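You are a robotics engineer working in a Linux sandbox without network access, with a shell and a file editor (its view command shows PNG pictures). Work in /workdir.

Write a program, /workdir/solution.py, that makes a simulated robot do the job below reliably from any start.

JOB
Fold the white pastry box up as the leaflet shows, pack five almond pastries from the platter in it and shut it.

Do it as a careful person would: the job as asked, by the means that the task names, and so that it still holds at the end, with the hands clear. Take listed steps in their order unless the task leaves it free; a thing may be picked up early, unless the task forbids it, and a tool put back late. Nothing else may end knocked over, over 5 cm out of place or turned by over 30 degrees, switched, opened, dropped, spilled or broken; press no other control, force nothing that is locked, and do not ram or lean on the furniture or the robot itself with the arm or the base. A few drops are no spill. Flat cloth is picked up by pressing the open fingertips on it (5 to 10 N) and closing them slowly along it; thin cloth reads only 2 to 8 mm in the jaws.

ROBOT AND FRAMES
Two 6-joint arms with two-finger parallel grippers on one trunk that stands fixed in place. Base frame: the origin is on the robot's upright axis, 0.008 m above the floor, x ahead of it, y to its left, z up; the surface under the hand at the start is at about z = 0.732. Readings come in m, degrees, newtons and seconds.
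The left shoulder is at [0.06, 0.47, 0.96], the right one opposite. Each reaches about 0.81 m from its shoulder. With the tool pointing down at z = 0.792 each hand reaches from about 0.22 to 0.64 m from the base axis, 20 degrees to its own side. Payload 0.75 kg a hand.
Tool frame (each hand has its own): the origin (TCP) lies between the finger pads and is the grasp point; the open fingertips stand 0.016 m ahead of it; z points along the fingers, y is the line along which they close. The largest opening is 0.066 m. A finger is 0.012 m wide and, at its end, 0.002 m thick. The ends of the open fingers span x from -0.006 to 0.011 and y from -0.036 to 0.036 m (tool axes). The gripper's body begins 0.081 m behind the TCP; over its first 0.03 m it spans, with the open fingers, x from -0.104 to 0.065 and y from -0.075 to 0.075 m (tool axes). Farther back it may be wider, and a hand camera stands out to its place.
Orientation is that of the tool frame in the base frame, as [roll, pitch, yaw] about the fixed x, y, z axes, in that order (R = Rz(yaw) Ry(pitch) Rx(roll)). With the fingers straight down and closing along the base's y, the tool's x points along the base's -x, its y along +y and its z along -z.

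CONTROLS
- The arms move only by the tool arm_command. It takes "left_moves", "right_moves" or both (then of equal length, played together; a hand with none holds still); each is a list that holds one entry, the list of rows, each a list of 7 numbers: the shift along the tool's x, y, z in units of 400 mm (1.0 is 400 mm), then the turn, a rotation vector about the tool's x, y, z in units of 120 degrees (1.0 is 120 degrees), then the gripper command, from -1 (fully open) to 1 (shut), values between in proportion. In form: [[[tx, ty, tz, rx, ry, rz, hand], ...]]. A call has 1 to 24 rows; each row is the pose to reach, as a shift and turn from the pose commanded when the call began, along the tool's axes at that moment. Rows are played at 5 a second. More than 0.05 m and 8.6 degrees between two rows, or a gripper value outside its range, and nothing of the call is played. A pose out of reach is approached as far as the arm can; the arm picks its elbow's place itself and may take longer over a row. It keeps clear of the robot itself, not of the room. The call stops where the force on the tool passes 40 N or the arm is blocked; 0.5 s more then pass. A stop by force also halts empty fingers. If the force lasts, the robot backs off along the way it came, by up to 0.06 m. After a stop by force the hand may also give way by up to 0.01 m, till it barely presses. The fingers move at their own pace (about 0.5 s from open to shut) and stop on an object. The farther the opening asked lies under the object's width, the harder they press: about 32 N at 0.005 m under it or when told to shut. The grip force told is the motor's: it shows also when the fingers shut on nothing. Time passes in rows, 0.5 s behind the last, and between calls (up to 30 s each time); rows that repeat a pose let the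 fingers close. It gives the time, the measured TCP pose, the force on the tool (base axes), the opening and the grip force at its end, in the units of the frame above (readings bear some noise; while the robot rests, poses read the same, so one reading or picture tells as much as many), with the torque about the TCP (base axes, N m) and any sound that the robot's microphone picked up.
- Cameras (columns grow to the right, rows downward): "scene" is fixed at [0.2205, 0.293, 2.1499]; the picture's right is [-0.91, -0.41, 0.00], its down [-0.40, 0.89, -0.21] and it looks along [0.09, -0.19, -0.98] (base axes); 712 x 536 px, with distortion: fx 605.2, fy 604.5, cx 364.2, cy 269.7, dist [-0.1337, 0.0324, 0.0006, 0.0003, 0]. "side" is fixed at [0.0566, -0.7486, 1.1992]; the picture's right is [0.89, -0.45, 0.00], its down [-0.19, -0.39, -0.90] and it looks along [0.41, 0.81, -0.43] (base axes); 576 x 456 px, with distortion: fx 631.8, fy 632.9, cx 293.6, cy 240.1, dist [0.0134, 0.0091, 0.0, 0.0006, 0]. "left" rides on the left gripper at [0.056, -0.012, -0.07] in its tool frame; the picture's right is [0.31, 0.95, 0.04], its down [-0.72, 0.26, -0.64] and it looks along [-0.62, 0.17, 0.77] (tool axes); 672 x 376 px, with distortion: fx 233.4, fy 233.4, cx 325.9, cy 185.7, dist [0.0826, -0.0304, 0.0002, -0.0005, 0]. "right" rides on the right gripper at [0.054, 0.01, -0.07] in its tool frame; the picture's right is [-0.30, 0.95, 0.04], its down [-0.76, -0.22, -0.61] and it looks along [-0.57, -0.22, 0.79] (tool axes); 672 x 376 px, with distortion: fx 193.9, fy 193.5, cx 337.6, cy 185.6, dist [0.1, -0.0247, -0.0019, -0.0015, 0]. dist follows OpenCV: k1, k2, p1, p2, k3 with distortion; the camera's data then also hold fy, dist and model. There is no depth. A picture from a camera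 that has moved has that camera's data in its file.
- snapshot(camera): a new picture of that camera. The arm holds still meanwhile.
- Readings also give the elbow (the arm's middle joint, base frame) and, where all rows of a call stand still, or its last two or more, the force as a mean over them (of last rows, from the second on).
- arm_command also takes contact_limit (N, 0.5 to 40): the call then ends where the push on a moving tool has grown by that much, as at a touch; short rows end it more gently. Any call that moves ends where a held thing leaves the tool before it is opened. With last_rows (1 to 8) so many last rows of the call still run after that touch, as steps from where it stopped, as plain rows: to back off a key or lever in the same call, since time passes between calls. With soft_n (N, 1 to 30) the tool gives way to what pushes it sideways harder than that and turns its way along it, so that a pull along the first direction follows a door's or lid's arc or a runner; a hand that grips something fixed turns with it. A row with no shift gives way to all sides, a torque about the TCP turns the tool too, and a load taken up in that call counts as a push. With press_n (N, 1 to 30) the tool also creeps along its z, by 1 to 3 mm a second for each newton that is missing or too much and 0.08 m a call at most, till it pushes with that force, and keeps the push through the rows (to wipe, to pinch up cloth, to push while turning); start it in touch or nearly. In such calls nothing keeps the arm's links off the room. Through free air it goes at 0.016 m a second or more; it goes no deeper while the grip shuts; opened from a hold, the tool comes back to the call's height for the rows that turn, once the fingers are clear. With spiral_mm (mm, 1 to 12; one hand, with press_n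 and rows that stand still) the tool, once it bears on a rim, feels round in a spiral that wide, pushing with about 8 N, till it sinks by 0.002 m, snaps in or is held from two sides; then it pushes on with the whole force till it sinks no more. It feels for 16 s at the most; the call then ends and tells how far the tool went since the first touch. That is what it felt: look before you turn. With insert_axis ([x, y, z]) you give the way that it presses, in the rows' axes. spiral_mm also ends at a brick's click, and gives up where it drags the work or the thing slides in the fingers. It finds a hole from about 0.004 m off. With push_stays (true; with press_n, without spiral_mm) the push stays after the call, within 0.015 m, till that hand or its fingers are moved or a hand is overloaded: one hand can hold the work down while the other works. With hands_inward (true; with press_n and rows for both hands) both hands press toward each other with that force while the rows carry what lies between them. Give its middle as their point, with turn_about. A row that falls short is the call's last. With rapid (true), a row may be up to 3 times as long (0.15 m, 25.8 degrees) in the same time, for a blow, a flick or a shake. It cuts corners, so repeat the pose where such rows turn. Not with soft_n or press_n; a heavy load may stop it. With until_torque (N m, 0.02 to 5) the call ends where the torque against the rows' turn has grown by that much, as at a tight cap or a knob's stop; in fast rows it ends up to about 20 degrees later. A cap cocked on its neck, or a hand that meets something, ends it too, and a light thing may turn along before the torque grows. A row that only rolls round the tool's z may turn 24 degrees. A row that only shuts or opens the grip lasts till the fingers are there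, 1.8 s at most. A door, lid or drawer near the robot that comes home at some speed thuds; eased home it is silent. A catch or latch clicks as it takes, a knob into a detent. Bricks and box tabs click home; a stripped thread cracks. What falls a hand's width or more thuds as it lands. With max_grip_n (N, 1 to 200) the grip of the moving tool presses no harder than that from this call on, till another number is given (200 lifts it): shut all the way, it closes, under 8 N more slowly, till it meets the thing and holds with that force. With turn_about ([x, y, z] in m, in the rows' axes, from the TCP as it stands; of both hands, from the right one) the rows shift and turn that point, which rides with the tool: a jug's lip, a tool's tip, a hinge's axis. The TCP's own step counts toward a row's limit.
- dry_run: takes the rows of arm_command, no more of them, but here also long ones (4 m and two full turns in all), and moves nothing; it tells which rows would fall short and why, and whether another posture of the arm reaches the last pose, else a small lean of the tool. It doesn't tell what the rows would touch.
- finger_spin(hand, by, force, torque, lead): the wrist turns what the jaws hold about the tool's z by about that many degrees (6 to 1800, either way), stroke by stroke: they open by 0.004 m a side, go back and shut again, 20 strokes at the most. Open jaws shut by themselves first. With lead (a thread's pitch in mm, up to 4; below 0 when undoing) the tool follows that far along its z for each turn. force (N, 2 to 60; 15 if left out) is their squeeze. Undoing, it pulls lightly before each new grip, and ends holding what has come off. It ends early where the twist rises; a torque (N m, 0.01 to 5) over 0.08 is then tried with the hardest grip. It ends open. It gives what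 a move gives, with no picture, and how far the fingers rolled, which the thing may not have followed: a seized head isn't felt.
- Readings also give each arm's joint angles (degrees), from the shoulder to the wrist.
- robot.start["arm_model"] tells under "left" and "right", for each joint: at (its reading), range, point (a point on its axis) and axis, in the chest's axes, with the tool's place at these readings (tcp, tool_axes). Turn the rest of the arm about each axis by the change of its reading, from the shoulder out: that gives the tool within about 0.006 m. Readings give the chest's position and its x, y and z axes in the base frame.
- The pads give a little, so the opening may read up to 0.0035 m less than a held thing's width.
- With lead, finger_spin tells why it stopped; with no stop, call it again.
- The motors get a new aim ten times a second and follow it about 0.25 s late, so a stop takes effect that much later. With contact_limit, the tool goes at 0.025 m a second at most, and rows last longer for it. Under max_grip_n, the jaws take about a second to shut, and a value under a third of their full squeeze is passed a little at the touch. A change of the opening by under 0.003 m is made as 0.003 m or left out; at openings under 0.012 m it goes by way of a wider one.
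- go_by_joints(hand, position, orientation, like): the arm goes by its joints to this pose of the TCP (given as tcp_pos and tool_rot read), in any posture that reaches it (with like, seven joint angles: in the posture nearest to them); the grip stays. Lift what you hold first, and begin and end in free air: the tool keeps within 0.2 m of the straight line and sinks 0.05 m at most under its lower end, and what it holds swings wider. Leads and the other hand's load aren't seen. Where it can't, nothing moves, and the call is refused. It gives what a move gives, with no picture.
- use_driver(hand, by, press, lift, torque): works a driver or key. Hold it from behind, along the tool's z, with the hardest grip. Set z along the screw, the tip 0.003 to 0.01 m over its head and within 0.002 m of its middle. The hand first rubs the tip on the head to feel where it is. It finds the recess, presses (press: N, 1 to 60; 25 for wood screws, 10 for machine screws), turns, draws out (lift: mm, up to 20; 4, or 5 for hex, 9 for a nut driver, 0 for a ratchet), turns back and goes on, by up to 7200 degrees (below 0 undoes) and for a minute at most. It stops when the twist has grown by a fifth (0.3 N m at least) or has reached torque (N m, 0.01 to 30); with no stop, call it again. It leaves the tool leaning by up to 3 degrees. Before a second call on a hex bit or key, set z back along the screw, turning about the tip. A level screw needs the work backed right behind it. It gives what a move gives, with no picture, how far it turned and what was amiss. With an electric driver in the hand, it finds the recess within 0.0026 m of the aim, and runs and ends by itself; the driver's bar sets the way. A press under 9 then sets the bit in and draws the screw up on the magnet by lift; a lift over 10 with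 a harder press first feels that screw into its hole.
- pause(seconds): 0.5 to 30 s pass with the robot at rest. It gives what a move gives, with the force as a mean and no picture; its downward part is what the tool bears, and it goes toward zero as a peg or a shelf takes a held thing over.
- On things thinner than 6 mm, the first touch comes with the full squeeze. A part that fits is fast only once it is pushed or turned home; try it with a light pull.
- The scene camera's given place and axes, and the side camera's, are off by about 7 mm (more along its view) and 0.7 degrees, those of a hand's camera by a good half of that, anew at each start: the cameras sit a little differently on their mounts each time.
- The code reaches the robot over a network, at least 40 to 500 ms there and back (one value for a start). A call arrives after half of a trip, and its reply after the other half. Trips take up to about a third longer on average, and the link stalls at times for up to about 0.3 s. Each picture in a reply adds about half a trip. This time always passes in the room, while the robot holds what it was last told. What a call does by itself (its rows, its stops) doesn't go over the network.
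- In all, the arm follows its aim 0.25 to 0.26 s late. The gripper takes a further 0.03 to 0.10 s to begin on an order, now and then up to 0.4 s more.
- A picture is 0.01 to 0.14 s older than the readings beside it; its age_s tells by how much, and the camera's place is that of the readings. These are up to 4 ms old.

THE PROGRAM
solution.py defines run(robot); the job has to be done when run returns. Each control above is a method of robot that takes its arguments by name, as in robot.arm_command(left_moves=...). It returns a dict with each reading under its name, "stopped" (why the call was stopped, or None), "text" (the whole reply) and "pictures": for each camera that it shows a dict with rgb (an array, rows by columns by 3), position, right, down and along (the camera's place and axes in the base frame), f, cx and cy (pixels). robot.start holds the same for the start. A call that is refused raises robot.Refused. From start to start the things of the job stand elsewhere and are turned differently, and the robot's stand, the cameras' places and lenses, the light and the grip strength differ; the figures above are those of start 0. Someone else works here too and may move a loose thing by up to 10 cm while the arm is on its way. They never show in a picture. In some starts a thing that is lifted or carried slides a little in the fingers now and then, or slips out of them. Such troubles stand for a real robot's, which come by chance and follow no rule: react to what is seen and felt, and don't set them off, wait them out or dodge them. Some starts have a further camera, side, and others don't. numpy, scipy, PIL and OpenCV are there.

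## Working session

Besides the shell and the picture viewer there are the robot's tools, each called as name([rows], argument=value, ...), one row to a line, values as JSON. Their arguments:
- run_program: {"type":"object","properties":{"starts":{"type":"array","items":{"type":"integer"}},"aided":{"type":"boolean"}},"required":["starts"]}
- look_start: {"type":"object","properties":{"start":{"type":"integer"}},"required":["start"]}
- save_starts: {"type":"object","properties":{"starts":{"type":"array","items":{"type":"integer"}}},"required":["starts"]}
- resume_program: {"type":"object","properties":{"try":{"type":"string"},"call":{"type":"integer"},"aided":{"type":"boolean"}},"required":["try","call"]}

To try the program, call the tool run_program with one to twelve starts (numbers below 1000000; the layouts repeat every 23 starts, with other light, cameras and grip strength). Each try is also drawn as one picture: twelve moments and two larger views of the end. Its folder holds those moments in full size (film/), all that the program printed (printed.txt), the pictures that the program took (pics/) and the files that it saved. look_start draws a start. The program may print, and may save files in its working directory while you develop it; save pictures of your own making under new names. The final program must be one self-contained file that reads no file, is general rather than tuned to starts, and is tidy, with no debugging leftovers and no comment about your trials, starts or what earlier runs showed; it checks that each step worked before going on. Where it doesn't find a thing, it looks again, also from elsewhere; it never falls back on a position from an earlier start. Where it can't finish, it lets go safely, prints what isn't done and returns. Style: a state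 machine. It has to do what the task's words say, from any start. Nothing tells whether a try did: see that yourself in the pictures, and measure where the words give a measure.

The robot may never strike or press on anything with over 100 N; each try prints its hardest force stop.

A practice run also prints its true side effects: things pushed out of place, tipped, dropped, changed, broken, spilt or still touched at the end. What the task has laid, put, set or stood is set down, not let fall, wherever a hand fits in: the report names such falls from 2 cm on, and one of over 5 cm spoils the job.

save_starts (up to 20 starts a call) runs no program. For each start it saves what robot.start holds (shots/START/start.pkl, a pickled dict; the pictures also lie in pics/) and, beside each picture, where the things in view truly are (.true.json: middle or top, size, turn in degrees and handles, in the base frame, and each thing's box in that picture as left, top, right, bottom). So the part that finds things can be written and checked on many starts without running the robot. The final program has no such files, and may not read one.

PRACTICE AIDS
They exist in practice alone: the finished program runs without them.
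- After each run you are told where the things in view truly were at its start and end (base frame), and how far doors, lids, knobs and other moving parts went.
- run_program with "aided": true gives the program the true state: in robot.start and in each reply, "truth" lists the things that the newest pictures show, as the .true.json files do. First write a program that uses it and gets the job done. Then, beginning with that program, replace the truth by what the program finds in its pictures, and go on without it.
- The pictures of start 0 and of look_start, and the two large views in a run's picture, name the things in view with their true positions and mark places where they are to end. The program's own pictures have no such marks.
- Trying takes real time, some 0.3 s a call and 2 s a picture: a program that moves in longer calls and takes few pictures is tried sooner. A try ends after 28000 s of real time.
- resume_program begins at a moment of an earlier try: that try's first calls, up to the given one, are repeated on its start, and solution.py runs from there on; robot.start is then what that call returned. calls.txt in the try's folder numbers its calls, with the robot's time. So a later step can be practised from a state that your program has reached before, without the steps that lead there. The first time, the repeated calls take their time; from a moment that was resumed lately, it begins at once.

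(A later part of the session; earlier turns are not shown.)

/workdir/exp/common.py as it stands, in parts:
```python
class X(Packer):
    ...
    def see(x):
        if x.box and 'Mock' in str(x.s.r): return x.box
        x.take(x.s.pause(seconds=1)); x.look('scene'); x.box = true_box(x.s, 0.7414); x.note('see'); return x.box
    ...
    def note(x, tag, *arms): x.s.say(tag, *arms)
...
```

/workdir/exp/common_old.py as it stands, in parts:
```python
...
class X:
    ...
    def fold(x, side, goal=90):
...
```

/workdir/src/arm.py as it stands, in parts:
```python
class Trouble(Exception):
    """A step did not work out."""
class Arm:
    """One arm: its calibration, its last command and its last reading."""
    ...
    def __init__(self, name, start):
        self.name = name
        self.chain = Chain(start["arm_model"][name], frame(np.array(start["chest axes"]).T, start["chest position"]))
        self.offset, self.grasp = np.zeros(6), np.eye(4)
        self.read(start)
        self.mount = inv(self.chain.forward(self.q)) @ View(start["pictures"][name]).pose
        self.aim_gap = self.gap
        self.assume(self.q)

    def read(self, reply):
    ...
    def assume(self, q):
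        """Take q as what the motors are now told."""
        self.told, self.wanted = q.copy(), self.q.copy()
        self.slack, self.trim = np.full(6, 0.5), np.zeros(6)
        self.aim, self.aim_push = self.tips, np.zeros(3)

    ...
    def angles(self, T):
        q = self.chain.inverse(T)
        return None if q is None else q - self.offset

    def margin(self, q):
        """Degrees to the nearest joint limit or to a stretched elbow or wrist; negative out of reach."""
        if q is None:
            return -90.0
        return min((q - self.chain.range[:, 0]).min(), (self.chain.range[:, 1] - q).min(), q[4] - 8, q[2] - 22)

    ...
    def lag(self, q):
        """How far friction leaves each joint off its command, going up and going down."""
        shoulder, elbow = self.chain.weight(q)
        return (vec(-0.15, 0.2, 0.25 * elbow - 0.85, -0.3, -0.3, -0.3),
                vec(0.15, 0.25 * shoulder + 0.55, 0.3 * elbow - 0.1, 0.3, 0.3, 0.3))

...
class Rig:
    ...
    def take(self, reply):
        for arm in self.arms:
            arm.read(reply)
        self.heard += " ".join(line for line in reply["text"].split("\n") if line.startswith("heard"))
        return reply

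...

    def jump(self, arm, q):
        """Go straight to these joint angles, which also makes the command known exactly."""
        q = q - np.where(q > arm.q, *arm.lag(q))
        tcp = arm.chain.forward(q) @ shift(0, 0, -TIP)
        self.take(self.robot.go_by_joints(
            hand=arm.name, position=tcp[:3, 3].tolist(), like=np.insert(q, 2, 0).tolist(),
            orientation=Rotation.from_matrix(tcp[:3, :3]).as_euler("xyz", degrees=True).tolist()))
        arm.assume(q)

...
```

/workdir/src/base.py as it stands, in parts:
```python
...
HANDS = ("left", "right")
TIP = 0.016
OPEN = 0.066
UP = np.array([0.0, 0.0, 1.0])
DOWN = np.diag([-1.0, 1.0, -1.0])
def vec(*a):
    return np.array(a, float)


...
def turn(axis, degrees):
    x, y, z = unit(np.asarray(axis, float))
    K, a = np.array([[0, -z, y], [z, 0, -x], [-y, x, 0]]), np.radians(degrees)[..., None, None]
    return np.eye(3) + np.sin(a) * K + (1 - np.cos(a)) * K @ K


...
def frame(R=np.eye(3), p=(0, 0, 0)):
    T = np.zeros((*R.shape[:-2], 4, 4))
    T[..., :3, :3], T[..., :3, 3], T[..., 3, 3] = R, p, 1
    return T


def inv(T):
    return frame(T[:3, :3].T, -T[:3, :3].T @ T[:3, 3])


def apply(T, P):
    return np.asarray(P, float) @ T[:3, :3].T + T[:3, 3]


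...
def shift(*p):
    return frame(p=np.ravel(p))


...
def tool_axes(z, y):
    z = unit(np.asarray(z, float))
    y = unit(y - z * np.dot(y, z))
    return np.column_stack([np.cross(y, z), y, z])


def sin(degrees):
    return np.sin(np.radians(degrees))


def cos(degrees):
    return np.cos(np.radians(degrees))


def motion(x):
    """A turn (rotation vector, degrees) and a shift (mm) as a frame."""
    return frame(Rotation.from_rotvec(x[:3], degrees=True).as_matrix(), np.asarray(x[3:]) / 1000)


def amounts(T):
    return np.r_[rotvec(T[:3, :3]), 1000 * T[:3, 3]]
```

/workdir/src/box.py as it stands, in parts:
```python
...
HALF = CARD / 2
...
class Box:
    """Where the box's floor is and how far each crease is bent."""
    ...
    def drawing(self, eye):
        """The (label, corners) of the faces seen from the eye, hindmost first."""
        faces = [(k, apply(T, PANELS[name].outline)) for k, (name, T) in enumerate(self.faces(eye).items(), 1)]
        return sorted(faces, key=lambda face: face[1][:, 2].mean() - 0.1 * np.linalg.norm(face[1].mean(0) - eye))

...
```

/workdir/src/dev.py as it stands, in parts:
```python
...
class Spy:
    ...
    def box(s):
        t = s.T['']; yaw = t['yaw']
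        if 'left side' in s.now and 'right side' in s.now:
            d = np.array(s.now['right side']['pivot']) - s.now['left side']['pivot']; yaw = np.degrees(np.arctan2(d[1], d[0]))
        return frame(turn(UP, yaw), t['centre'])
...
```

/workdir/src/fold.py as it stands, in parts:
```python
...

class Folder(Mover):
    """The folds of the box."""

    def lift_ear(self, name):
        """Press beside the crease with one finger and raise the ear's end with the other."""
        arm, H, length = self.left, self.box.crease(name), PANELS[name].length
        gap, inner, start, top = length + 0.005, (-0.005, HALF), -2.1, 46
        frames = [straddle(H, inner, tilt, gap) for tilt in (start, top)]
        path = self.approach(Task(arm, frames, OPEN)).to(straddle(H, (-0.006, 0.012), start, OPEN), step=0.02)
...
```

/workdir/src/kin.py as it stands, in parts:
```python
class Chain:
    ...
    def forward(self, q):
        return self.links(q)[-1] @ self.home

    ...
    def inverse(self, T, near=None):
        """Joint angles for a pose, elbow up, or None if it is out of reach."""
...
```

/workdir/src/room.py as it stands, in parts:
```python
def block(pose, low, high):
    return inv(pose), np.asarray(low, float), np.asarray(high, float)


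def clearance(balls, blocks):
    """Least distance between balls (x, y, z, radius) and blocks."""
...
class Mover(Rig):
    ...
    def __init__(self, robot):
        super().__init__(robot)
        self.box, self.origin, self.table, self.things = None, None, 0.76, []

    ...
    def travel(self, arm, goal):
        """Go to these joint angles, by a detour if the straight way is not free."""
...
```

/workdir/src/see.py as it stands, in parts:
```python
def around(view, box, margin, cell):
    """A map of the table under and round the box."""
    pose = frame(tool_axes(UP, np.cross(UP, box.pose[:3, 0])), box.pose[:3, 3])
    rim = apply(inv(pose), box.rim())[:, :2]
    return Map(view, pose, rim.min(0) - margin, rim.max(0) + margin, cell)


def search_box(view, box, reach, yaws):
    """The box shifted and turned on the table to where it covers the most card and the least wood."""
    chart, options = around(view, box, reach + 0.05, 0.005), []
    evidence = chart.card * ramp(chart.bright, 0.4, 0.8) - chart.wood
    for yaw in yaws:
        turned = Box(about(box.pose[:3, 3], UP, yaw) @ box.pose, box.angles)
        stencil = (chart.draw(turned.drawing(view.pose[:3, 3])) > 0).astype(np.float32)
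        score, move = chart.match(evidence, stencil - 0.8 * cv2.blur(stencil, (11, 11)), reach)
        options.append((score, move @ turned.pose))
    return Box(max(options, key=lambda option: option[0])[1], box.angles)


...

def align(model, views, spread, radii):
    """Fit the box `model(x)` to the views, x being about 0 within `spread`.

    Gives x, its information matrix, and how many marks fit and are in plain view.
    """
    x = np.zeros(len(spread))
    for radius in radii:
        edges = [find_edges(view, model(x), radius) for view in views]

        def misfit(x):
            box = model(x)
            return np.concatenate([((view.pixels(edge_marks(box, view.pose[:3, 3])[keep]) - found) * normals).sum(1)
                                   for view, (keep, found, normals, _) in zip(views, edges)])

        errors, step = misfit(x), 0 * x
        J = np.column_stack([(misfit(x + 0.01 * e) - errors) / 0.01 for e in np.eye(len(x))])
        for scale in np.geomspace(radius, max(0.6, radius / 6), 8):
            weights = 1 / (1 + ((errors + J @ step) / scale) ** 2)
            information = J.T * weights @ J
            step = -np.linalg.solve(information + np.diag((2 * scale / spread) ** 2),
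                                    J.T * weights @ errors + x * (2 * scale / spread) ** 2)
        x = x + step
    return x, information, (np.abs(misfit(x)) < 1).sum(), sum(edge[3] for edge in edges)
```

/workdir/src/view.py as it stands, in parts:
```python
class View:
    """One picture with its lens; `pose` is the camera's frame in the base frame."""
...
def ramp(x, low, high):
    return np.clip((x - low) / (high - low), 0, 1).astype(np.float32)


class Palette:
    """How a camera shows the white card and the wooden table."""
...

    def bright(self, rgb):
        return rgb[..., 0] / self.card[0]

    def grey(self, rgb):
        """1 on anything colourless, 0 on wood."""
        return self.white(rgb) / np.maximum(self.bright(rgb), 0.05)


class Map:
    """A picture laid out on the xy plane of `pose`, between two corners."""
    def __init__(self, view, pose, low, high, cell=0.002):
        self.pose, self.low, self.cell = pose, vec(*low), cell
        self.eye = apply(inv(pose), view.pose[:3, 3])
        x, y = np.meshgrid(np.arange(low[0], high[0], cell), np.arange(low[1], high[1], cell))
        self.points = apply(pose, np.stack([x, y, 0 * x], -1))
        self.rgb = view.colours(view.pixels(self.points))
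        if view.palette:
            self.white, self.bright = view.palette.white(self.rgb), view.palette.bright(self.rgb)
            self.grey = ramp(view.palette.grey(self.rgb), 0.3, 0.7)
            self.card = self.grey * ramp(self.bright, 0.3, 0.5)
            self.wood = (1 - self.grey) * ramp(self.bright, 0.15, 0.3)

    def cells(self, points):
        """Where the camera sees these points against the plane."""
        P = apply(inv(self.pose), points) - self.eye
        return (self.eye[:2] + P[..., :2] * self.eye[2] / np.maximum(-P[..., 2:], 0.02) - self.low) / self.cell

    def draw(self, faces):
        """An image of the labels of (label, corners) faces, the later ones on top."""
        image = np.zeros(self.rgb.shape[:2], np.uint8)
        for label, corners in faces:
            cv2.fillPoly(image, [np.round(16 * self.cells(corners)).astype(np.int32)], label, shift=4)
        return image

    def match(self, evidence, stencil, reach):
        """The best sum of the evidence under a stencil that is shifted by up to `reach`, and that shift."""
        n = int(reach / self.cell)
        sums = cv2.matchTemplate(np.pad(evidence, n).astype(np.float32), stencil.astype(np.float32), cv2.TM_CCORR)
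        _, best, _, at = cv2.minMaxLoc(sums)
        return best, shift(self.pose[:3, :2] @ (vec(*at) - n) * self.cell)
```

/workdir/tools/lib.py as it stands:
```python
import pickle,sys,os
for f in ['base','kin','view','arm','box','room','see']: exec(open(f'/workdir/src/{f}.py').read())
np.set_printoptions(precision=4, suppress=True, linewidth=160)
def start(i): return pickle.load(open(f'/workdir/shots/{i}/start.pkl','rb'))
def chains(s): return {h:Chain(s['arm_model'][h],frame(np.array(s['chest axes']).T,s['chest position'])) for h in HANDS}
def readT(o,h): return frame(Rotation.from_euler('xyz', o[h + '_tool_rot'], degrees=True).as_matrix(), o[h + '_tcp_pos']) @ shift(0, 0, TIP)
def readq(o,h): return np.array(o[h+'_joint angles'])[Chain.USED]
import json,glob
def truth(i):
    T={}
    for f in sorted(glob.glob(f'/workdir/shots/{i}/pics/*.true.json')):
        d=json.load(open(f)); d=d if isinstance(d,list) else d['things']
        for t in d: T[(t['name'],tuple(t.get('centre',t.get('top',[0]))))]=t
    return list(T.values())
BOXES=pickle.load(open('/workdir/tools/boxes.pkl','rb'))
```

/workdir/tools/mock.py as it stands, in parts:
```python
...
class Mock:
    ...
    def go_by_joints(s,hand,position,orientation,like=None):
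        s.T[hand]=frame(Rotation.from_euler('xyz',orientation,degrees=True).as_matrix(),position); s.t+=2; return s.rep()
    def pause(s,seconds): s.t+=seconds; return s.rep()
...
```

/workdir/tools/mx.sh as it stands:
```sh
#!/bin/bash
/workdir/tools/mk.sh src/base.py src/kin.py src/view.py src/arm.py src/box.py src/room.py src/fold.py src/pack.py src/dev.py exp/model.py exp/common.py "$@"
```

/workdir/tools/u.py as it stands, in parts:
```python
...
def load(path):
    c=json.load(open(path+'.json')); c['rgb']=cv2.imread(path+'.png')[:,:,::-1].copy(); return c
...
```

View /tmp/a.png

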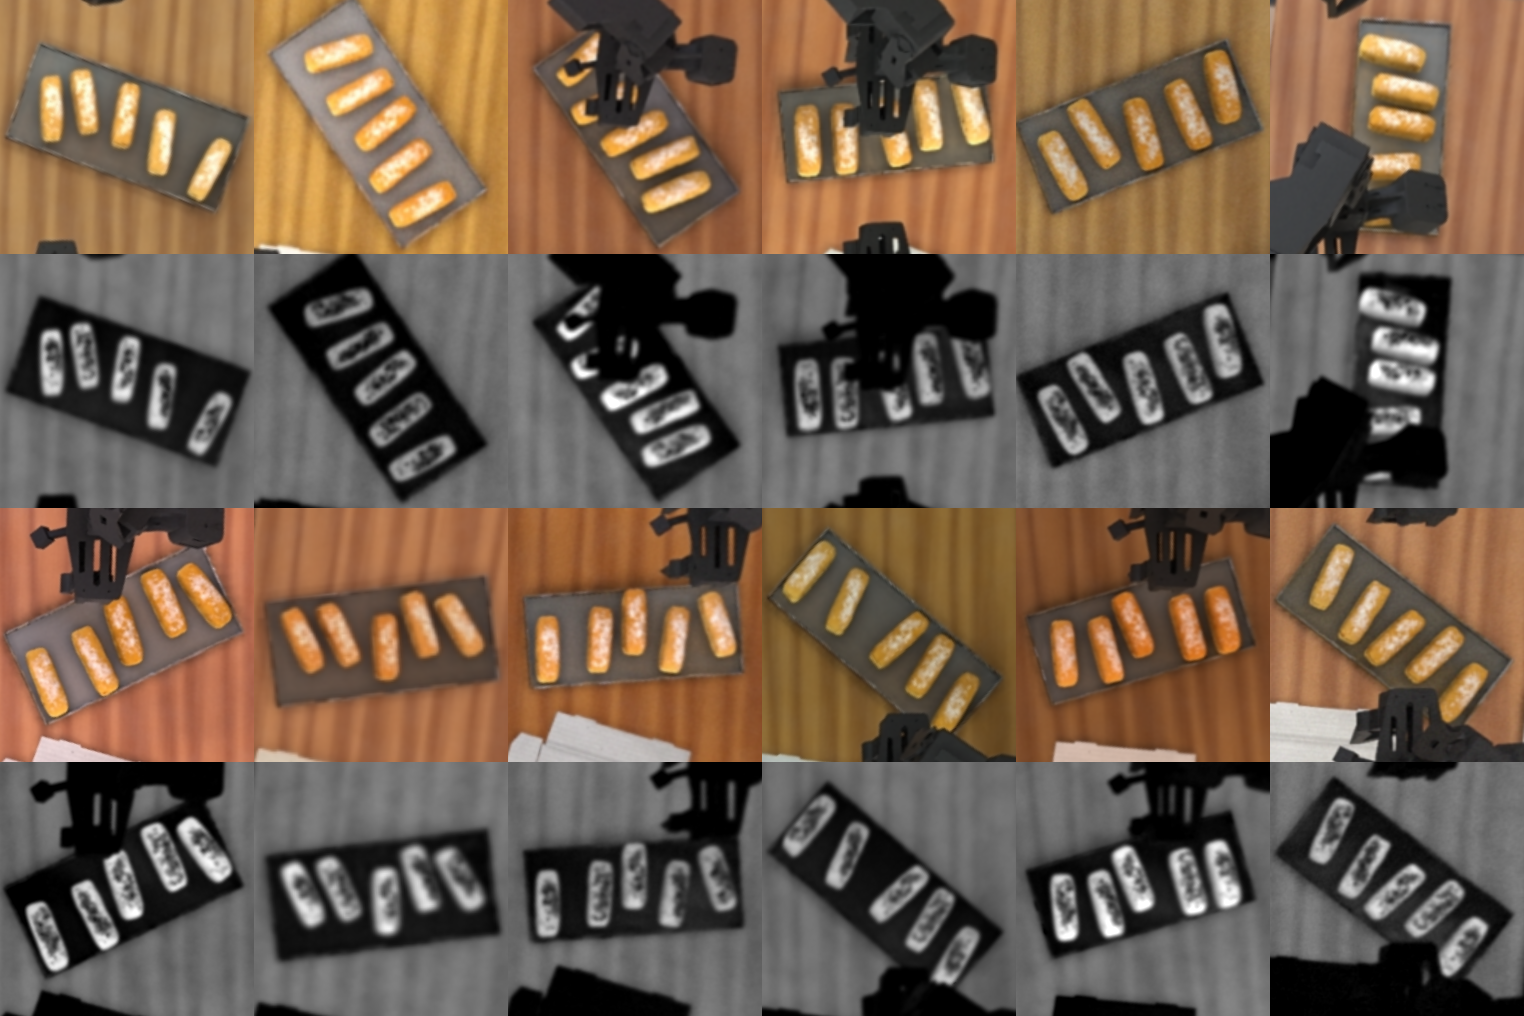

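```bash
cd /workdir && python3 - <<'E'
s=open('src/view.py').read()
s=s.replace('''    def bright(self, rgb):''','''    def tan(self, rgb):
        """1 on wood, more on crust, 0 on anything colourless."""
        mix = vec(0.5, 0.5, -1) / self.card
        return (rgb @ mix / (self.wood @ mix)).astype(np.float32)

    def bright(self, rgb):''')
s=s.replace('''            self.grey = ramp(view.palette.grey(self.rgb), 0.3, 0.7)
            self.card = self.grey * ramp(self.bright, 0.3, 0.5)
            self.wood = (1 - self.grey) * ramp(self.bright, 0.15, 0.3)
''','''            self.tan, grey = view.palette.tan(self.rgb), ramp(view.palette.grey(self.rgb), 0.3, 0.7)
            self.card = grey * ramp(self.bright, 0.3, 0.5)
            self.wood = (1 - grey) * ramp(self.bright, 0.15, 0.3)
''')
s=s.replace('''    def match(self''','''    def find(self, evidence, weights, size, yaws):
        """The best score and pose of a stencil `weights(x, y)` that reaches `size` from its middle."""
        n = int(size / self.cell)
        x, y = np.meshgrid(*[np.arange(-n, n + 1) * self.cell] * 2)
        options = []
        for yaw in yaws:
            stencil = weights(x * cos(yaw) + y * sin(yaw), y * cos(yaw) - x * sin(yaw)).astype(np.float32)
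            _, best, _, at = cv2.minMaxLoc(cv2.filter2D(evidence, -1, stencil, borderType=cv2.BORDER_REPLICATE))
            options.append((best, frame(self.pose[:3, :3] @ turn(UP, yaw), self.points[at[::-1]])))
        return max(options, key=lambda option: option[0])

    def match(self''')
open('src/view.py','w').write(s)
s=open('src/see.py').read()
s+='''

def beyond(x, y, half, corner=0.0):
    """How far points lie outside a rectangle with rounded corners."""
    a, b = np.abs(x) - half[0] + corner, np.abs(y) - half[1] + corner
    return np.hypot(np.maximum(a, 0), np.maximum(b, 0)) + np.minimum(np.maximum(a, b), 0) - corner


def contrast(half, corner, inner, outer):
    """A stencil: the mean of a band inside a rectangle's edge less that of a band outside it."""
    def weights(x, y):
        d = beyond(x, y, half, corner)
        inside, outside = ramp(-d, 0, 0.002) * (d > -inner), ramp(d, 0, 0.002) * ramp(outer - d, 0, 0.002)
        return inside / inside.sum() - outside / outside.sum()
    return weights


def find_platter(view, table):
    """The platter's frame and half size, or None."""
    chart = Map(view, shift(0, 0, table + 0.006), (0.15, -0.6), (0.85, 0.3), 0.003)
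    plain, options = 1 - ramp(chart.tan, 0.2, 0.8) - chart.card * ramp(chart.bright, 0.6, 0.8) / 2, []
    for half in np.outer((0.94, 0.97, 1, 1.03, 1.06), (0.166, 0.074)):
        options.append((*chart.find(plain, contrast(half, 0, 0.015, 0.012), 0.21, range(0, 180, 2)), half))
    score, pose, half = max(options, key=lambda option: option[0])
    return (pose, half) if score > 0.45 else None


def find_leaflet(view, box):
    """The leaflet, which stands leaning back, as a list of one block or none."""
    chart = Map(view, shift(0, 0, box.pose[2, 3]), (0.3, -0.45), (0.85, 0.9), 0.003)
    taken = ndimage.binary_dilation(chart.draw(box.drawing(view.pose[:3, 3])), iterations=2)
    parts, count = ndimage.label(ndimage.binary_opening((chart.white > 0.62) & ~taken, iterations=2))
    sizes = np.bincount(parts.ravel(), minlength=2)[1:]
    if sizes.max() < 500:
        return []
    sheet = ndimage.binary_fill_holes(parts == 1 + sizes.argmax())
    edge, options = chart.points[sheet & ~ndimage.binary_erosion(sheet)], []
    for yaw in range(-50, 51):
        P = edge @ turn(UP, yaw)
        options.append((P[P[:, 0] < P[:, 0].min() + 0.008], yaw))
    foot, yaw = max(options, key=lambda option: len(option[0]))
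    pose = frame(turn(UP, yaw)) @ shift(foot[:, 0].min(), 0, foot[0, 2]) @ frame(turn((0, 1, 0), 25))
    return [block(pose, (0, foot[:, 1].min() - 0.005, 0), (0.3, foot[:, 1].max() + 0.005, 0.3))]
'''
open('src/see.py','w').write(s)
s=open('src/arm.py').read()
a=s.index("    def jump(self, arm, q):")
s=s[:a]+'''    def jump(self, arm, q, halvings=2):
        """Go straight to these joint angles, which also makes the command known exactly."""
        told = q - np.where(q > arm.q, *arm.lag(q))
        tcp = arm.chain.forward(told) @ shift(0, 0, -TIP)
        try:
            reply = self.take(self.robot.go_by_joints(
                hand=arm.name, position=tcp[:3, 3].tolist(), like=np.insert(told, 2, 0).tolist(),
                orientation=Rotation.from_matrix(tcp[:3, :3]).as_euler("xyz", degrees=True).tolist()))
        except self.robot.Refused as refusal:
            if not halvings:
                raise Trouble(str(refusal))
            for part in ((arm.q + q) / 2, q):
                self.jump(arm, part, halvings - 1)
            return
        arm.assume(arm.q if reply["stopped"] else told)
        if reply["stopped"]:
            raise Trouble(str(reply["stopped"]))
'''
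open('src/arm.py','w').write(s)
open('src/watch.py','w').write('''

class Watcher(Mover):
    """Finds the things, calibrates the arms and the cameras on the flat blank, and keeps track of the box."""

    PARK = vec(-65, -10, 100, 0, 90, 0)
    ARM_SPREAD = vec(1.5, 0.6, 0.6, 3, 3, 3, 0.4, 0.4, 0.4, 4, 4, 4)

    def __init__(self, robot):
        super().__init__(robot)
        self.scene_mount, self.palettes, self.platter, self.leaflet = np.eye(4), {}, None, []

    def look(self, camera):
        view = View(self.robot.snapshot(camera=camera)["pictures"][camera])
        view.pose = view.pose @ self.scene_mount
        for arm in self.arms:
            if arm.name == camera:
                view.posture, view.pose = arm.q, arm.pose @ arm.mount
        view.palette = self.palettes.get(camera)
        if view.palette is None:
            chart = around(view, self.box, 0.08, 0.005) if self.box else Map(
                view, shift(0, 0, self.table), (0.25, -0.35), (0.62, 0.55), 0.005)
            view.palette = Palette(chart.rgb)
        return view

    def park(self, *arms):
        for arm in arms:
            if np.abs(arm.q - self.PARK).max() > 8:
                self.travel(arm, self.PARK)

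    def sighting(self, arm, target, heading, slope, distance, roll=0):
        """Joint angles that show the target in the part of the hand's picture that the fingers leave free."""
        sight = tool_axes(arm.mount[:3, 2] - 0.3 * arm.mount[:3, 1], vec(0, 1, 0))
        R = turn(UP, heading) @ turn((0, 1, 0), slope - 90) @ DOWN @ turn(UP, roll)
        return arm.angles(frame(R, target - distance * R[:, 2]) @ inv(frame(sight, arm.mount[:3, 3])))

    def find_blank(self):
        """Look over the table for the flat blank and what stands round it; gives the view."""
        self.park(*self.arms)
        view = self.look("scene")
        rough = search_box(view, Box(shift(0.42, 0.15, self.table)), 0.25, range(-48, 49, 4))
        x, _, fitting, plain = align(lambda x: Box(rough.pose @ motion([0, 0, *x])), [view], vec(3, 10, 10, 10), (6, 3, 2))
        if fitting < max(150, 0.7 * plain):
            raise Trouble("the flat box is not to be seen")
        self.box, self.palettes["scene"] = Box(rough.pose @ motion([0, 0, *x])), view.palette
        self.survey(view)
        return view

    def survey(self, view):
        self.origin, self.table = self.box.pose, self.box.pose[2, 3] - HALF
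        self.leaflet, self.platter = find_leaflet(view, self.box), find_platter(view, self.table)
        if self.platter is None:
            raise Trouble("the platter is not to be seen")
        pose, half = self.platter
        self.things = self.leaflet + [block(pose, (*-half, -0.006), (*half, 0.024))]

    def sight_blank(self, view, box, radii):
        """The blank's pose in the camera's frame and the weights of that measurement, or None."""
        guess = inv(view.pose) @ box.pose
        x, information, fitting, plain = align(lambda x: Box(view.pose @ motion(x) @ guess), [view],
                                               vec(4, 4, 4, 20, 20, 20), radii)
        if fitting < max(50, 0.75 * plain):
            return None
        covariance = np.linalg.inv(information + 1e-4 * np.eye(6)) + np.diag(vec(0.05, 0.05, 0.05, 0.3, 0.3, 0.3) ** 2)
        return motion(x) @ guess, np.linalg.cholesky(np.linalg.inv(covariance)).T

    def survey_postures(self, arm, count):
        """Postures, as unlike each other as can be, from which the hand's camera sees the blank."""
        random, options = np.random.default_rng(0), []
        for _ in range(3000):
            target = apply(self.box.pose, random.uniform((-0.08, -0.14, 0), (0.08, 0.12, 0)))
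            q = self.sighting(arm, target, *random.uniform((-180, 40, 0.22, -50), (180, 80, 0.36, 50)))
            if arm.margin(q) > 12 and len(options) < 120:
                T, balls = arm.chain.forward(q), arm.balls(q, OPEN)
                if T[2, 2] < -0.6 and T[2, 3] > self.table + 0.09 and clearance(balls, self.BODY + self.things) > 0.045:
                    options.append((T[2, 3], q))
        if len(options) < count:
            raise Trouble(f"the {arm.name} hand can't get a view of the box")
        postures, scale = np.array([q for _, q in sorted(options, key=lambda option: -option[0])]), vec(2, 2, 1.5, 1.5, 1.5, 0.6)
        chosen = [postures[0]]
        while len(chosen) < count:
            chosen.append(postures[np.linalg.norm((postures[:, None] - chosen) * scale, axis=2).min(1).argmax()])
        for k in range(1, count):
            chosen[k:] = sorted(chosen[k:], key=lambda q: np.abs(q - chosen[k - 1]).max())
        return chosen

    def adjust(self, sights, mounts):
        """Fit the joints' offsets, the cameras' mounts and the blank's pose to all sights; gives the misfit of each."""
        def misfit(x):
            blank, parts = self.origin @ motion([0, 0, *x[24:]]), dict(zip(self.arms, x[:24].reshape(2, 2, 6)))
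            out = [x / np.r_[self.ARM_SPREAD, self.ARM_SPREAD, 2, 25, 25, 25]]
            for arm, view, seen, weights in sights:
                camera = arm.chain.forward(view.posture + parts[arm][0]) @ mounts[arm] @ motion(parts[arm][1])
                out.append(weights @ amounts(inv(camera) @ blank @ inv(seen)))
            return np.concatenate(out)

        x = optimize.least_squares(misfit, np.zeros(28), max_nfev=5).x
        x = optimize.least_squares(misfit, x, loss="cauchy", f_scale=3, max_nfev=15, ftol=1e-3).x
        for arm, (offset, mount) in zip(self.arms, x[:24].reshape(2, 2, 6)):
            arm.offset, arm.mount = offset, mounts[arm] @ motion(mount)
        self.box = Box(self.origin @ motion([0, 0, *x[24:]]))
        return np.abs(misfit(x)[28:]).reshape(-1, 6).max(1)

    def calibrate(self):
        """Look at the blank from many postures, to learn where the fingers and the cameras truly are."""
        scene, sights = self.find_blank(), []
        before, mounts = self.box, {arm: arm.told_mount for arm in self.arms}
        for arm in self.arms:
            for q in self.survey_postures(arm, 12):
                self.travel(arm, q)
                self.take(self.robot.pause(seconds=0.5))
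                view = self.look(arm.name)
                rough = sum(sight[0] is arm for sight in sights) < 4
                seen = None if rough else self.sight_blank(view, self.box, (8, 5, 3, 2))
                seen = seen or self.sight_blank(view, search_box(view, self.box, 0.07, range(-9, 10, 3)), (20, 12, 8, 5, 3, 2))
                if seen:
                    sights.append((arm, view, *seen))
                    misfits = self.adjust(sights, mounts)
                self.note('sight %s' % (seen and misfits.round(1)[-3:]))
            self.park(arm)
        for arm in self.arms:
            good = [sight[1] for k, sight in enumerate(sights) if sight[0] is arm and misfits[k] < 5]
            if len(good) < 7:
                raise Trouble(f"the {arm.name} hand's views of the box don't agree")
            self.palettes[arm.name] = Palette(np.vstack([around(view, self.box, 0.08, 0.01).rgb for view in good]))
        self.scene_mount = self.scene_mount @ self.scene_error(scene, before)
        calibrated = self.box.pose
        view = self.find_blank()
        if np.abs(amounts(inv(calibrated) @ self.box.pose)[2:5]).max() > 1.5:
            raise Trouble("the box was moved while it was being looked at")
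        self.box = Box(calibrated)
        self.survey(view)

    def scene_error(self, view, box):
        """The least change of the scene camera's pose that puts the blank, seen as `box`, where the arms found it."""
        seen = self.sight_blank(view, box, (3, 2, 2))
        if seen is None:
            raise Trouble("the flat box is not to be seen")

        def misfit(x):
            error = amounts(inv(view.pose @ motion(x)) @ self.box.pose @ inv(seen[0]))
            return np.r_[5 * seen[1] @ error, x / (0.7, 0.7, 0.7, 7, 7, 14)]

        return motion(optimize.least_squares(misfit, np.zeros(6)).x)
''')
s=open('src/arm.py').read()
s=s.replace('self.mount = inv(self.chain','self.mount = self.told_mount = inv(self.chain')
open('src/arm.py','w').write(s)
s=open('src/fold.py').read().replace('class Folder(Mover)','class Folder(Watcher)'); open('src/fold.py','w').write(s)
s=open('src/room.py').read().replace('None, None, 0.76, []','None, None, 0.74, []'); open('src/room.py','w').write(s)
E
sed -i "s/'room','see'\]/'room','see','watch','fold','pack']/" tools/lib.py
sed -i 's#src/fold.py#src/see.py src/watch.py src/fold.py#' tools/mx.sh
cat > /tmp/t2.py <<'E'
exec(open('/workdir/tools/lib.py').read())
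import time
from PIL import Image
allv=pickle.load(open('tools/allv.pkl','rb'))
class Rb:
    def __init__(s,i): s.start=start(i)
    def snapshot(s,camera): return dict(pictures=s.start['pictures'])
Watcher.park=lambda *a:None
ims=[]
for i in range(12):
    w=Watcher(Rb(i)); t=time.time()
    try: v=w.find_blank()
    except Trouble as e: print(i,e); v=w.look('scene'); w.things=w.leaflet
    t1=time.time(); n=[len(w.survey_postures(a,12)) for a in w.arms]; print(i,round(t1-t,1),round(time.time()-t1,1))
    m=Map(v,shift(0,0,w.table),(.1,-.55),(.95,.75),.004); im=m.rgb.astype(np.uint8).copy()
    for undo,lo,hi in w.things:
        c=np.array([[a,b,c] for a in (lo[0],hi[0]) for b in (lo[1],hi[1]) for c in (lo[2],hi[2])]); p=m.cells(apply(inv(undo),c)).round().astype(int)
        for a,b in ((0,1),(0,2),(1,3),(2,3),(0,4),(2,6),(4,6)): cv2.line(im,tuple(p[a]),tuple(p[b]),(0,255,0))
    ims.append(im)
    if (i,'left') in allv:
        S=[]; M={a:a.mount for a in w.arms}; before=w.box
        for a in w.arms:
            for k,x in enumerate([x for x in allv[i,a.name] if x['tag']=='view']):
                u=View(x['pic']); u.posture=x['q']; u.pose=a.chain.forward(x['q']+a.offset)@a.mount; u.palette=Palette(around(u,w.box,.08,.005).rgb)
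                s=w.sight_blank(u,w.box,(8,5,3,2)) if k>3 else None
                s=s or w.sight_blank(u,search_box(u,w.box,.07,range(-9,10,3)),(20,12,8,5,3,2))
                if s: S.append((a,u,*s)); mis=w.adjust(S,M)
        print(mis.round(1),time.time()-t); print(*[np.r_[a.offset,amounts(inv(M[a])@a.mount)].round(2) for a in w.arms],amounts(inv(BOXES[i])@w.box.pose).round(1),amounts(w.scene_error(v,before)).round(1),sep='\n')
Image.fromarray(np.vstack([np.hstack(ims[k:k+6]) for k in (0,6)])).save('/tmp/a.png')
E
python3 /tmp/t2.py
```

```text
0 the flat box is not to be seenTraceback (most recent call last):
  File "/tmp/t2.py", line 14, in <module>
    t1=time.time(); n=[len(w.survey_postures(a,12)) for a in w.arms]; print(i,round(t1-t,1),round(time.time()-t1,1))
                           ~~~~~~~~~~~~~~~~~^^^^^^
  File "<string>", line 71, in survey_postures
AttributeError: 'NoneType' object has no attribute 'pose'
```

View /tmp/a.png

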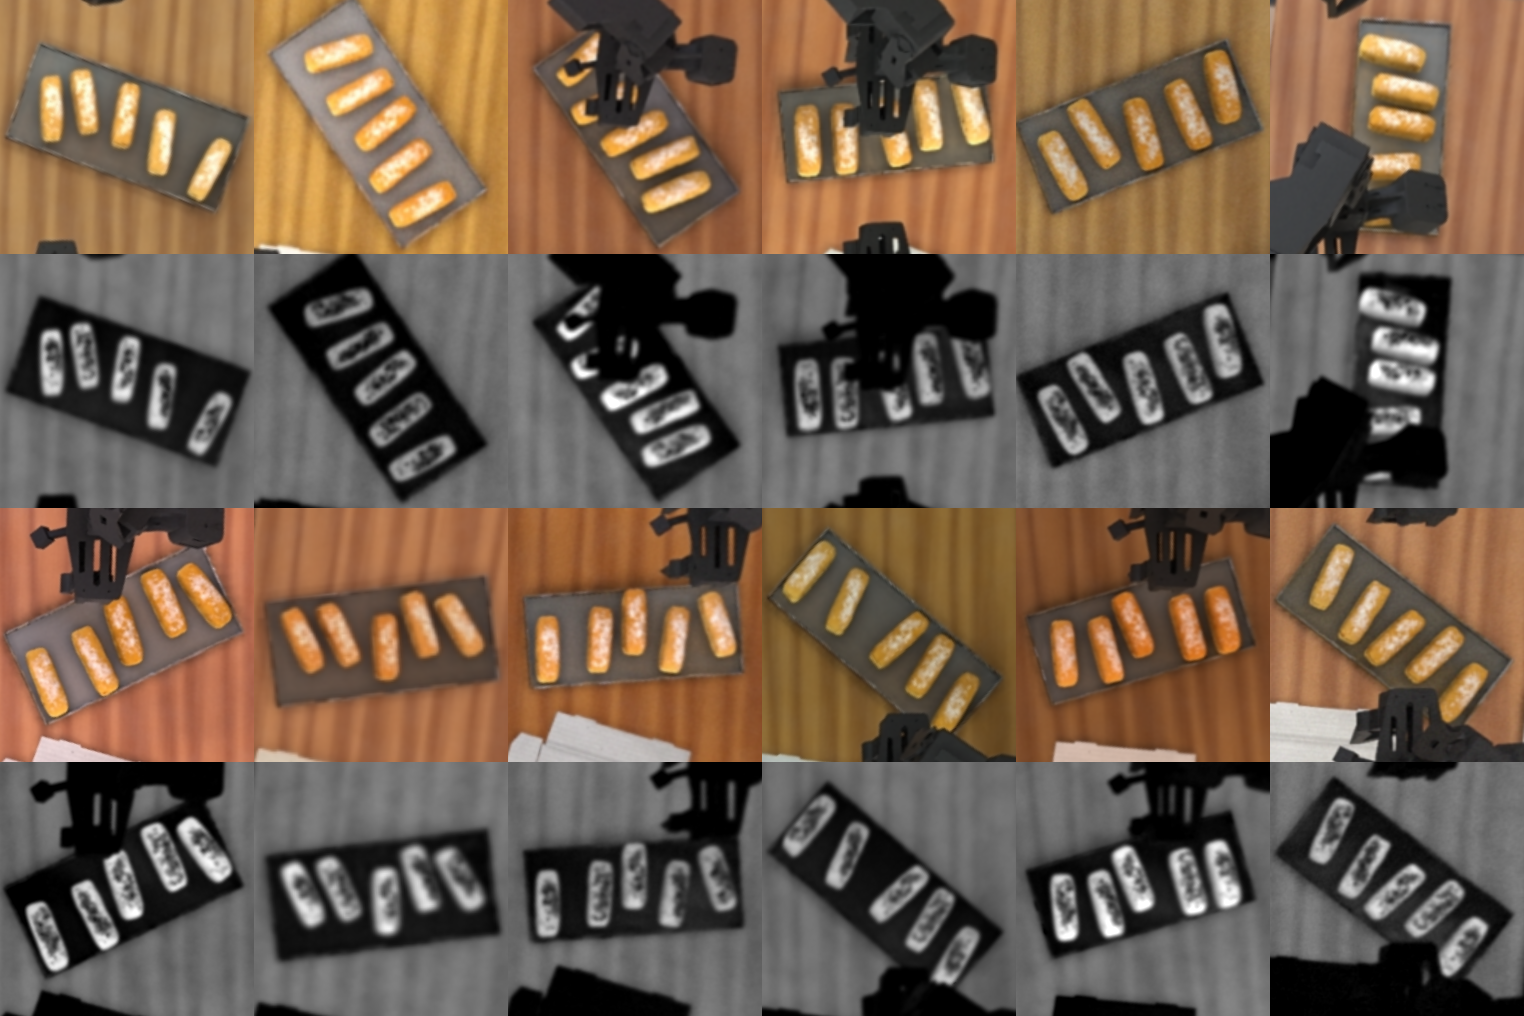

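```bash
cd /workdir && python3 - <<'E'
s=open('src/see.py').read()
s=s.replace('''    evidence = chart.card * ramp(chart.bright, 0.4, 0.8) - chart.wood
''','''    evidence = np.dstack([chart.card * ramp(chart.bright, 0.4, 0.8) - chart.wood, chart.wood])
''')
s=s.replace("chart.match(evidence, stencil - 0.8 * cv2.blur(stencil, (11, 11)), reach)","chart.match(evidence, np.dstack([stencil - cv2.blur(stencil, (9, 9)), -0.25 * stencil]), reach)")
open('src/see.py','w').write(s)
s=open('src/view.py').read()
s=s.replace("sums = cv2.matchTemplate(np.pad(evidence, n).astype(np.float32), stencil.astype(np.float32), cv2.TM_CCORR)","sums = cv2.matchTemplate(cv2.copyMakeBorder(evidence, n, n, n, n, cv2.BORDER_CONSTANT), stencil, cv2.TM_CCORR)")
open('src/view.py','w').write(s)
E
python3 /tmp/t2.py
```

```text
0 1.9 0.9
1 1.8 0.8
2 1.8 0.8
[3.3 2.4 3.6 2.3 3.3 4.1 2.8 0.8 3.  5.7 4.8 3.6 2.5 1.3 3.1 1.8 5.1 2.7 3.9 1.4 4.  1.8 4.2 4.5 6.7 6.5 1.8 3.4 1.3 4.3] 39.40124201774597
[ 0.29  0.38 -0.02 -1.82 -0.41  0.84 -0.4  -0.17 -0.22  5.11 -0.4  -1.37]
[ 1.78  0.99 -1.07 -3.74 -0.77 -4.06 -0.09 -0.27 -0.3  -1.49  0.46 -2.96]
[-0.   0.   0.3  1.3  2.6 -3.1]
[-0.6  0.3 -0.8  5.3 11.  19.3]
3 the platter is not to be seen
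3 1.7 0.7
4 1.7 0.8
5 1.8 0.7
6 1.6 0.7
[1.1 1.5 1.5 0.7 0.7 0.9 0.9 0.7 0.6 0.8 1.1 0.8 0.3 0.9 1.5 1.5 0.8 2.5 2.1 0.8 2.  1.7 1.5 1.1] 17.827635765075684
[ 0.59 -0.12  0.32 -0.21 -2.15 -4.02  0.22 -0.3  -0.12 -1.81 -1.52 -5.7 ]
[-0.84  0.04 -0.12  1.34  0.73 -2.71 -0.    0.33  0.16  1.04  1.61 -0.39]
[ 0.  -0.  -0.6  2.  -3.8  0.2]
[-0.   0.   0.6 -5.9 -3.5  7.9]
7 1.7 0.7
8 1.7 0.8
9 1.7 0.8
[1.3 1.4 0.6 1.  1.  1.3 0.8 1.2 1.1 2.3 1.1 1.5 2.  0.5 1.1 1.9 1.9 0.9 1.3 1.4 1.8 1.6 1.2 1.9 1.6 1.9 1.3 0.9 1.3 1.1] 30.729689598083496
[-0.38 -0.04  0.11  1.19  0.84 -0.5  -0.27  0.    0.03 -1.88  2.76  1.83]
[ 0.59 -0.06 -0.02 -0.25  0.44 -0.98 -0.25  0.02 -0.03  1.44  2.48  2.52]
[-0.  -0.   0.2 -3.3 -0.9 -0.7]
[ 0.2  0.3 -0.3  6.6  5.5 16.7]
10 1.7 0.7
11 1.7 0.8
```

```bash
cd /workdir && cat > /tmp/t3.py <<'E'
exec(open('/workdir/tools/lib.py').read())
allv=pickle.load(open('tools/allv.pkl','rb'))
for i in (2,6,9):
  for h in HANDS:
    a=Arm(h,start(i)); V=[x for x in allv[i,h] if x['tag']=='view']
    E=np.array([amounts(inv(a.mount)@inv(a.chain.forward(x['q']))@View(x['pic']).pose) for x in V]); print(i,h,E.mean(0).round(2),E.std(0).round(2))
    E=np.array([amounts(inv(a.chain.forward(x['q']))@x['T']) for x in V]); print('    fk',E.mean(0).round(2),E.std(0).round(2))
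E
python3 /tmp/t3.py
```

```text
2 left [ 0.04  0.03  0.07 -0.12 -0.02  0.14] [0.16 0.12 0.21 0.37 0.46 0.47]
    fk [ 0.   -0.    0.    0.14  0.02  0.05] [0.   0.   0.   0.06 0.06 0.02]
2 right [-0.    0.09  0.08  0.15  0.27  0.22] [0.12 0.12 0.21 0.23 0.37 0.33]
    fk [ 0.    0.    0.    0.11 -0.01  0.06] [0.   0.   0.   0.05 0.03 0.02]
6 left [ 0.05 -0.08  0.03 -0.06 -0.02  0.18] [0.08 0.11 0.13 0.31 0.31 0.21]
    fk [ 0.   -0.    0.    0.09  0.01  0.06] [0.   0.   0.   0.04 0.03 0.01]
6 right [-0.05 -0.    0.02 -0.19  0.11 -0.06] [0.12 0.13 0.12 0.36 0.32 0.25]
    fk [ 0.   -0.   -0.    0.16 -0.04  0.05] [0.   0.   0.   0.03 0.03 0.02]
9 left [-0.04 -0.09  0.01  0.06  0.13  0.06] [0.09 0.07 0.1  0.28 0.36 0.29]
    fk [-0.   -0.   -0.    0.05 -0.02  0.06] [0.   0.   0.   0.07 0.06 0.01]
9 right [ 0.01  0.03  0.04  0.02 -0.34 -0.11] [0.06 0.1  0.09 0.35 0.3  0.34]
    fk [ 0.    0.   -0.    0.15 -0.02  0.01] [0.   0.   0.   0.01 0.02 0.01]
```

View /tmp/a.png

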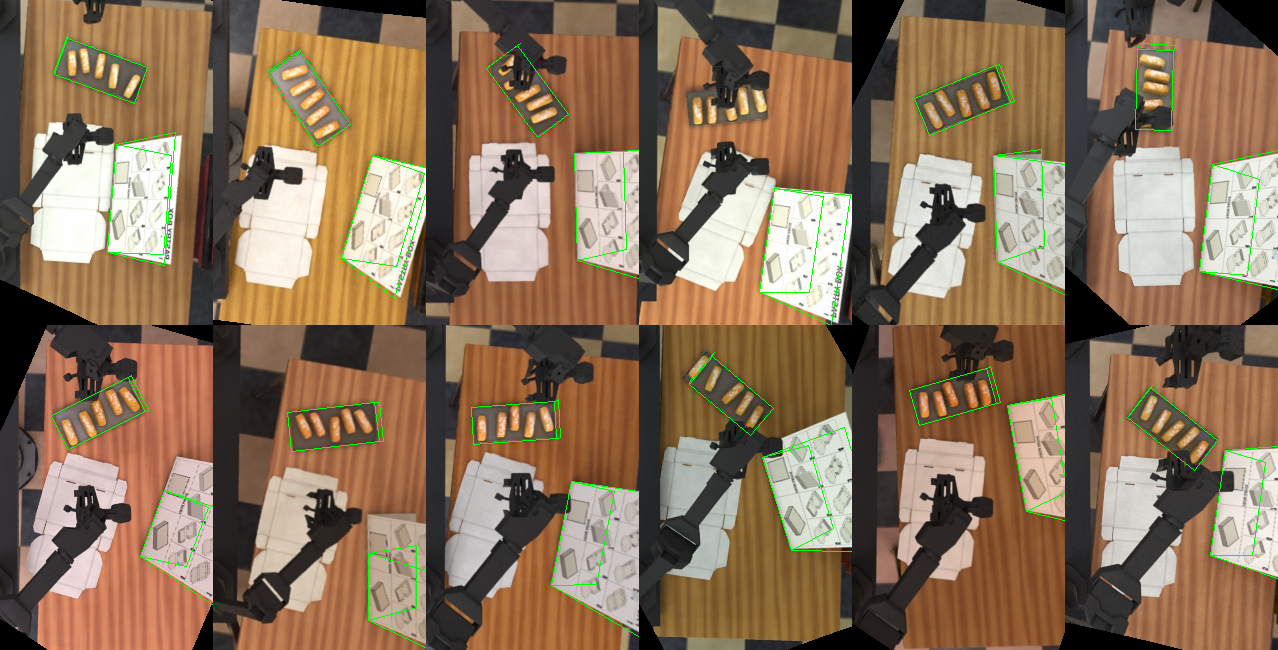

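```bash
cd /workdir && python3 - <<'E'
s=open('src/watch.py').read()
s=s.replace('''        view.pose = view.pose @ self.scene_mount
        for arm in self.arms:
            if arm.name == camera:
                view.posture, view.pose = arm.q, arm.pose @ arm.mount
''','''        if camera in HANDS:
            arm = self.arms[HANDS.index(camera)]
            view.posture = arm.chain.inverse(view.pose @ inv(arm.told_mount), arm.q)
            view.pose = arm.chain.forward(view.posture + arm.offset) @ arm.mount
        else:
            view.pose = view.pose @ self.scene_mount
''')
s=s.replace("def adjust(self, sights, mounts):","def adjust(self, sights, x):").replace("mounts[arm]","arm.told_mount")
s=s.replace('''        x = optimize.least_squares(misfit, np.zeros(28), max_nfev=5).x
        x = optimize.least_squares(misfit, x, loss="cauchy", f_scale=3, max_nfev=15, ftol=1e-3).x
''','''        for _ in range(2):
            x[:] = refit(misfit, x, np.r_[self.ARM_SPREAD, self.ARM_SPREAD, 2, 25, 25, 25], 30, 2)[0]
''')
s=s.replace("            out = [x / np.r_[self.ARM_SPREAD, self.ARM_SPREAD, 2, 25, 25, 25]]\n","            out = []\n").replace("misfit(x)[28:]","misfit(x)")
s=s.replace("before, mounts = self.box, {arm: arm.told_mount for arm in self.arms}","before, x = self.box, np.zeros(28)").replace("self.adjust(sights, mounts)","self.adjust(sights, x)")
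open('src/watch.py','w').write(s)
s=open('src/see.py').read()
a=s.index("        errors, step = misfit(x), 0 * x"); b=s.index("    return x, information, (np.abs")
s=s[:a]+"        x, information = refit(misfit, x, spread / 3, radius, max(0.6, radius / 6))\n"+s[b:]
s=s.replace('''def align(''','''def refit(misfit, x, spread, wide, narrow):
    """One least-squares step, x being about 0 within `spread`, that ever more plays down misfits over `narrow`."""
    errors, step = misfit(x), 0 * x
    J = np.column_stack([(misfit(x + 0.01 * e) - errors) / 0.01 for e in np.eye(len(x))])
    for scale in np.geomspace(wide, narrow, 10):
        weighted, prior = J.T / (1 + ((errors + J @ step) / scale) ** 2), (scale / 2 / spread) ** 2
        step = -np.linalg.solve(weighted @ J + np.diag(prior), weighted @ errors + prior * x)
    return x + step, weighted @ J


def align(''')
s=s.replace("(chart.white > 0.62) & ~taken","(chart.card > 0.6) & (chart.bright > 0.6) & ~taken")
open('src/see.py','w').write(s)
s=open('/tmp/t2.py').read()
s=s.replace("u.posture=x['q']; u.pose=a.chain.forward(x['q']+a.offset)","u.posture=a.chain.inverse(u.pose@inv(a.told_mount),x['q']); u.pose=a.chain.forward(u.posture+a.offset)").replace("w.adjust(S,M)","w.adjust(S,xx)").replace("S=[];","S=[]; xx=np.zeros(28);")
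open('/tmp/t2.py','w').write(s)
E
python3 /tmp/t2.py
```

```text
0 1.6 0.7
1 1.5 0.7
2 1.5 0.6
[1.8 1.9 1.1 1.6 2.4 2.2 1.3 0.8 2.  1.  0.8 3.3 0.9 1.7 2.3 2.4 1.6 1.6 1.8 1.2 3.4 1.3 1.  0.9 2.7 1.7 1.  2.8 1.4 3.5] 8.734824180603027
[ 0.39  0.35 -0.07 -1.87 -0.22  0.93 -0.46 -0.2  -0.25  4.96  0.42 -2.64]
[ 1.82  0.58 -0.59 -3.69 -0.84 -4.01 -0.11 -0.37 -0.4  -1.49  0.49 -3.41]
[-0.   0.   0.2  0.7  1.7 -1.3]
[-0.7  0.5 -0.8  2.8  8.7 16.6]
3 the platter is not to be seen
3 1.5 0.7
4 1.5 0.6
5 1.4 0.7
6 1.5 0.7
[1.9 0.9 0.5 1.  1.6 1.1 0.3 1.6 0.9 1.2 1.1 1.4 0.5 2.7 4.5 1.  0.7 2.  3.3 1.6 3.7 2.1 3.8 1.3] 7.912689924240112
[ 0.65 -0.07  0.36 -0.18 -2.25 -3.86  0.14 -0.22 -0.06 -1.78 -1.76 -5.94]
[-0.82  0.02  0.09  1.34  0.54 -2.76  0.13  0.31  0.15  1.51  1.87 -0.83]
[ 0.  -0.  -0.6  1.6 -4.  -0.3]
[-0.   0.   0.6 -5.7 -3.2  8.4]
7 1.5 0.7
8 1.5 0.7
9 1.5 0.7
[1.5 0.7 1.5 1.  1.2 0.7 1.  1.1 1.7 0.6 1.2 1.1 1.  1.  0.8 0.8 0.8 0.9 0.8 0.9 1.3 1.3 1.1 1.8 2.4 2.3 1.6 0.9 1.9 0.5] 8.82907772064209
[-0.39 -0.03  0.01  1.19  0.91 -0.42 -0.26  0.04  0.06 -1.83  2.45  1.58]
[ 0.55 -0.12 -0.03 -0.26  0.47 -1.02 -0.22 -0.05 -0.08  1.58  2.81  2.65]
[-0.  -0.   0.2 -3.1 -1.  -0.2]
[ 0.2  0.3 -0.4  6.1  5.4 16.1]
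10 1.5 0.7
11 1.6 0.7
```

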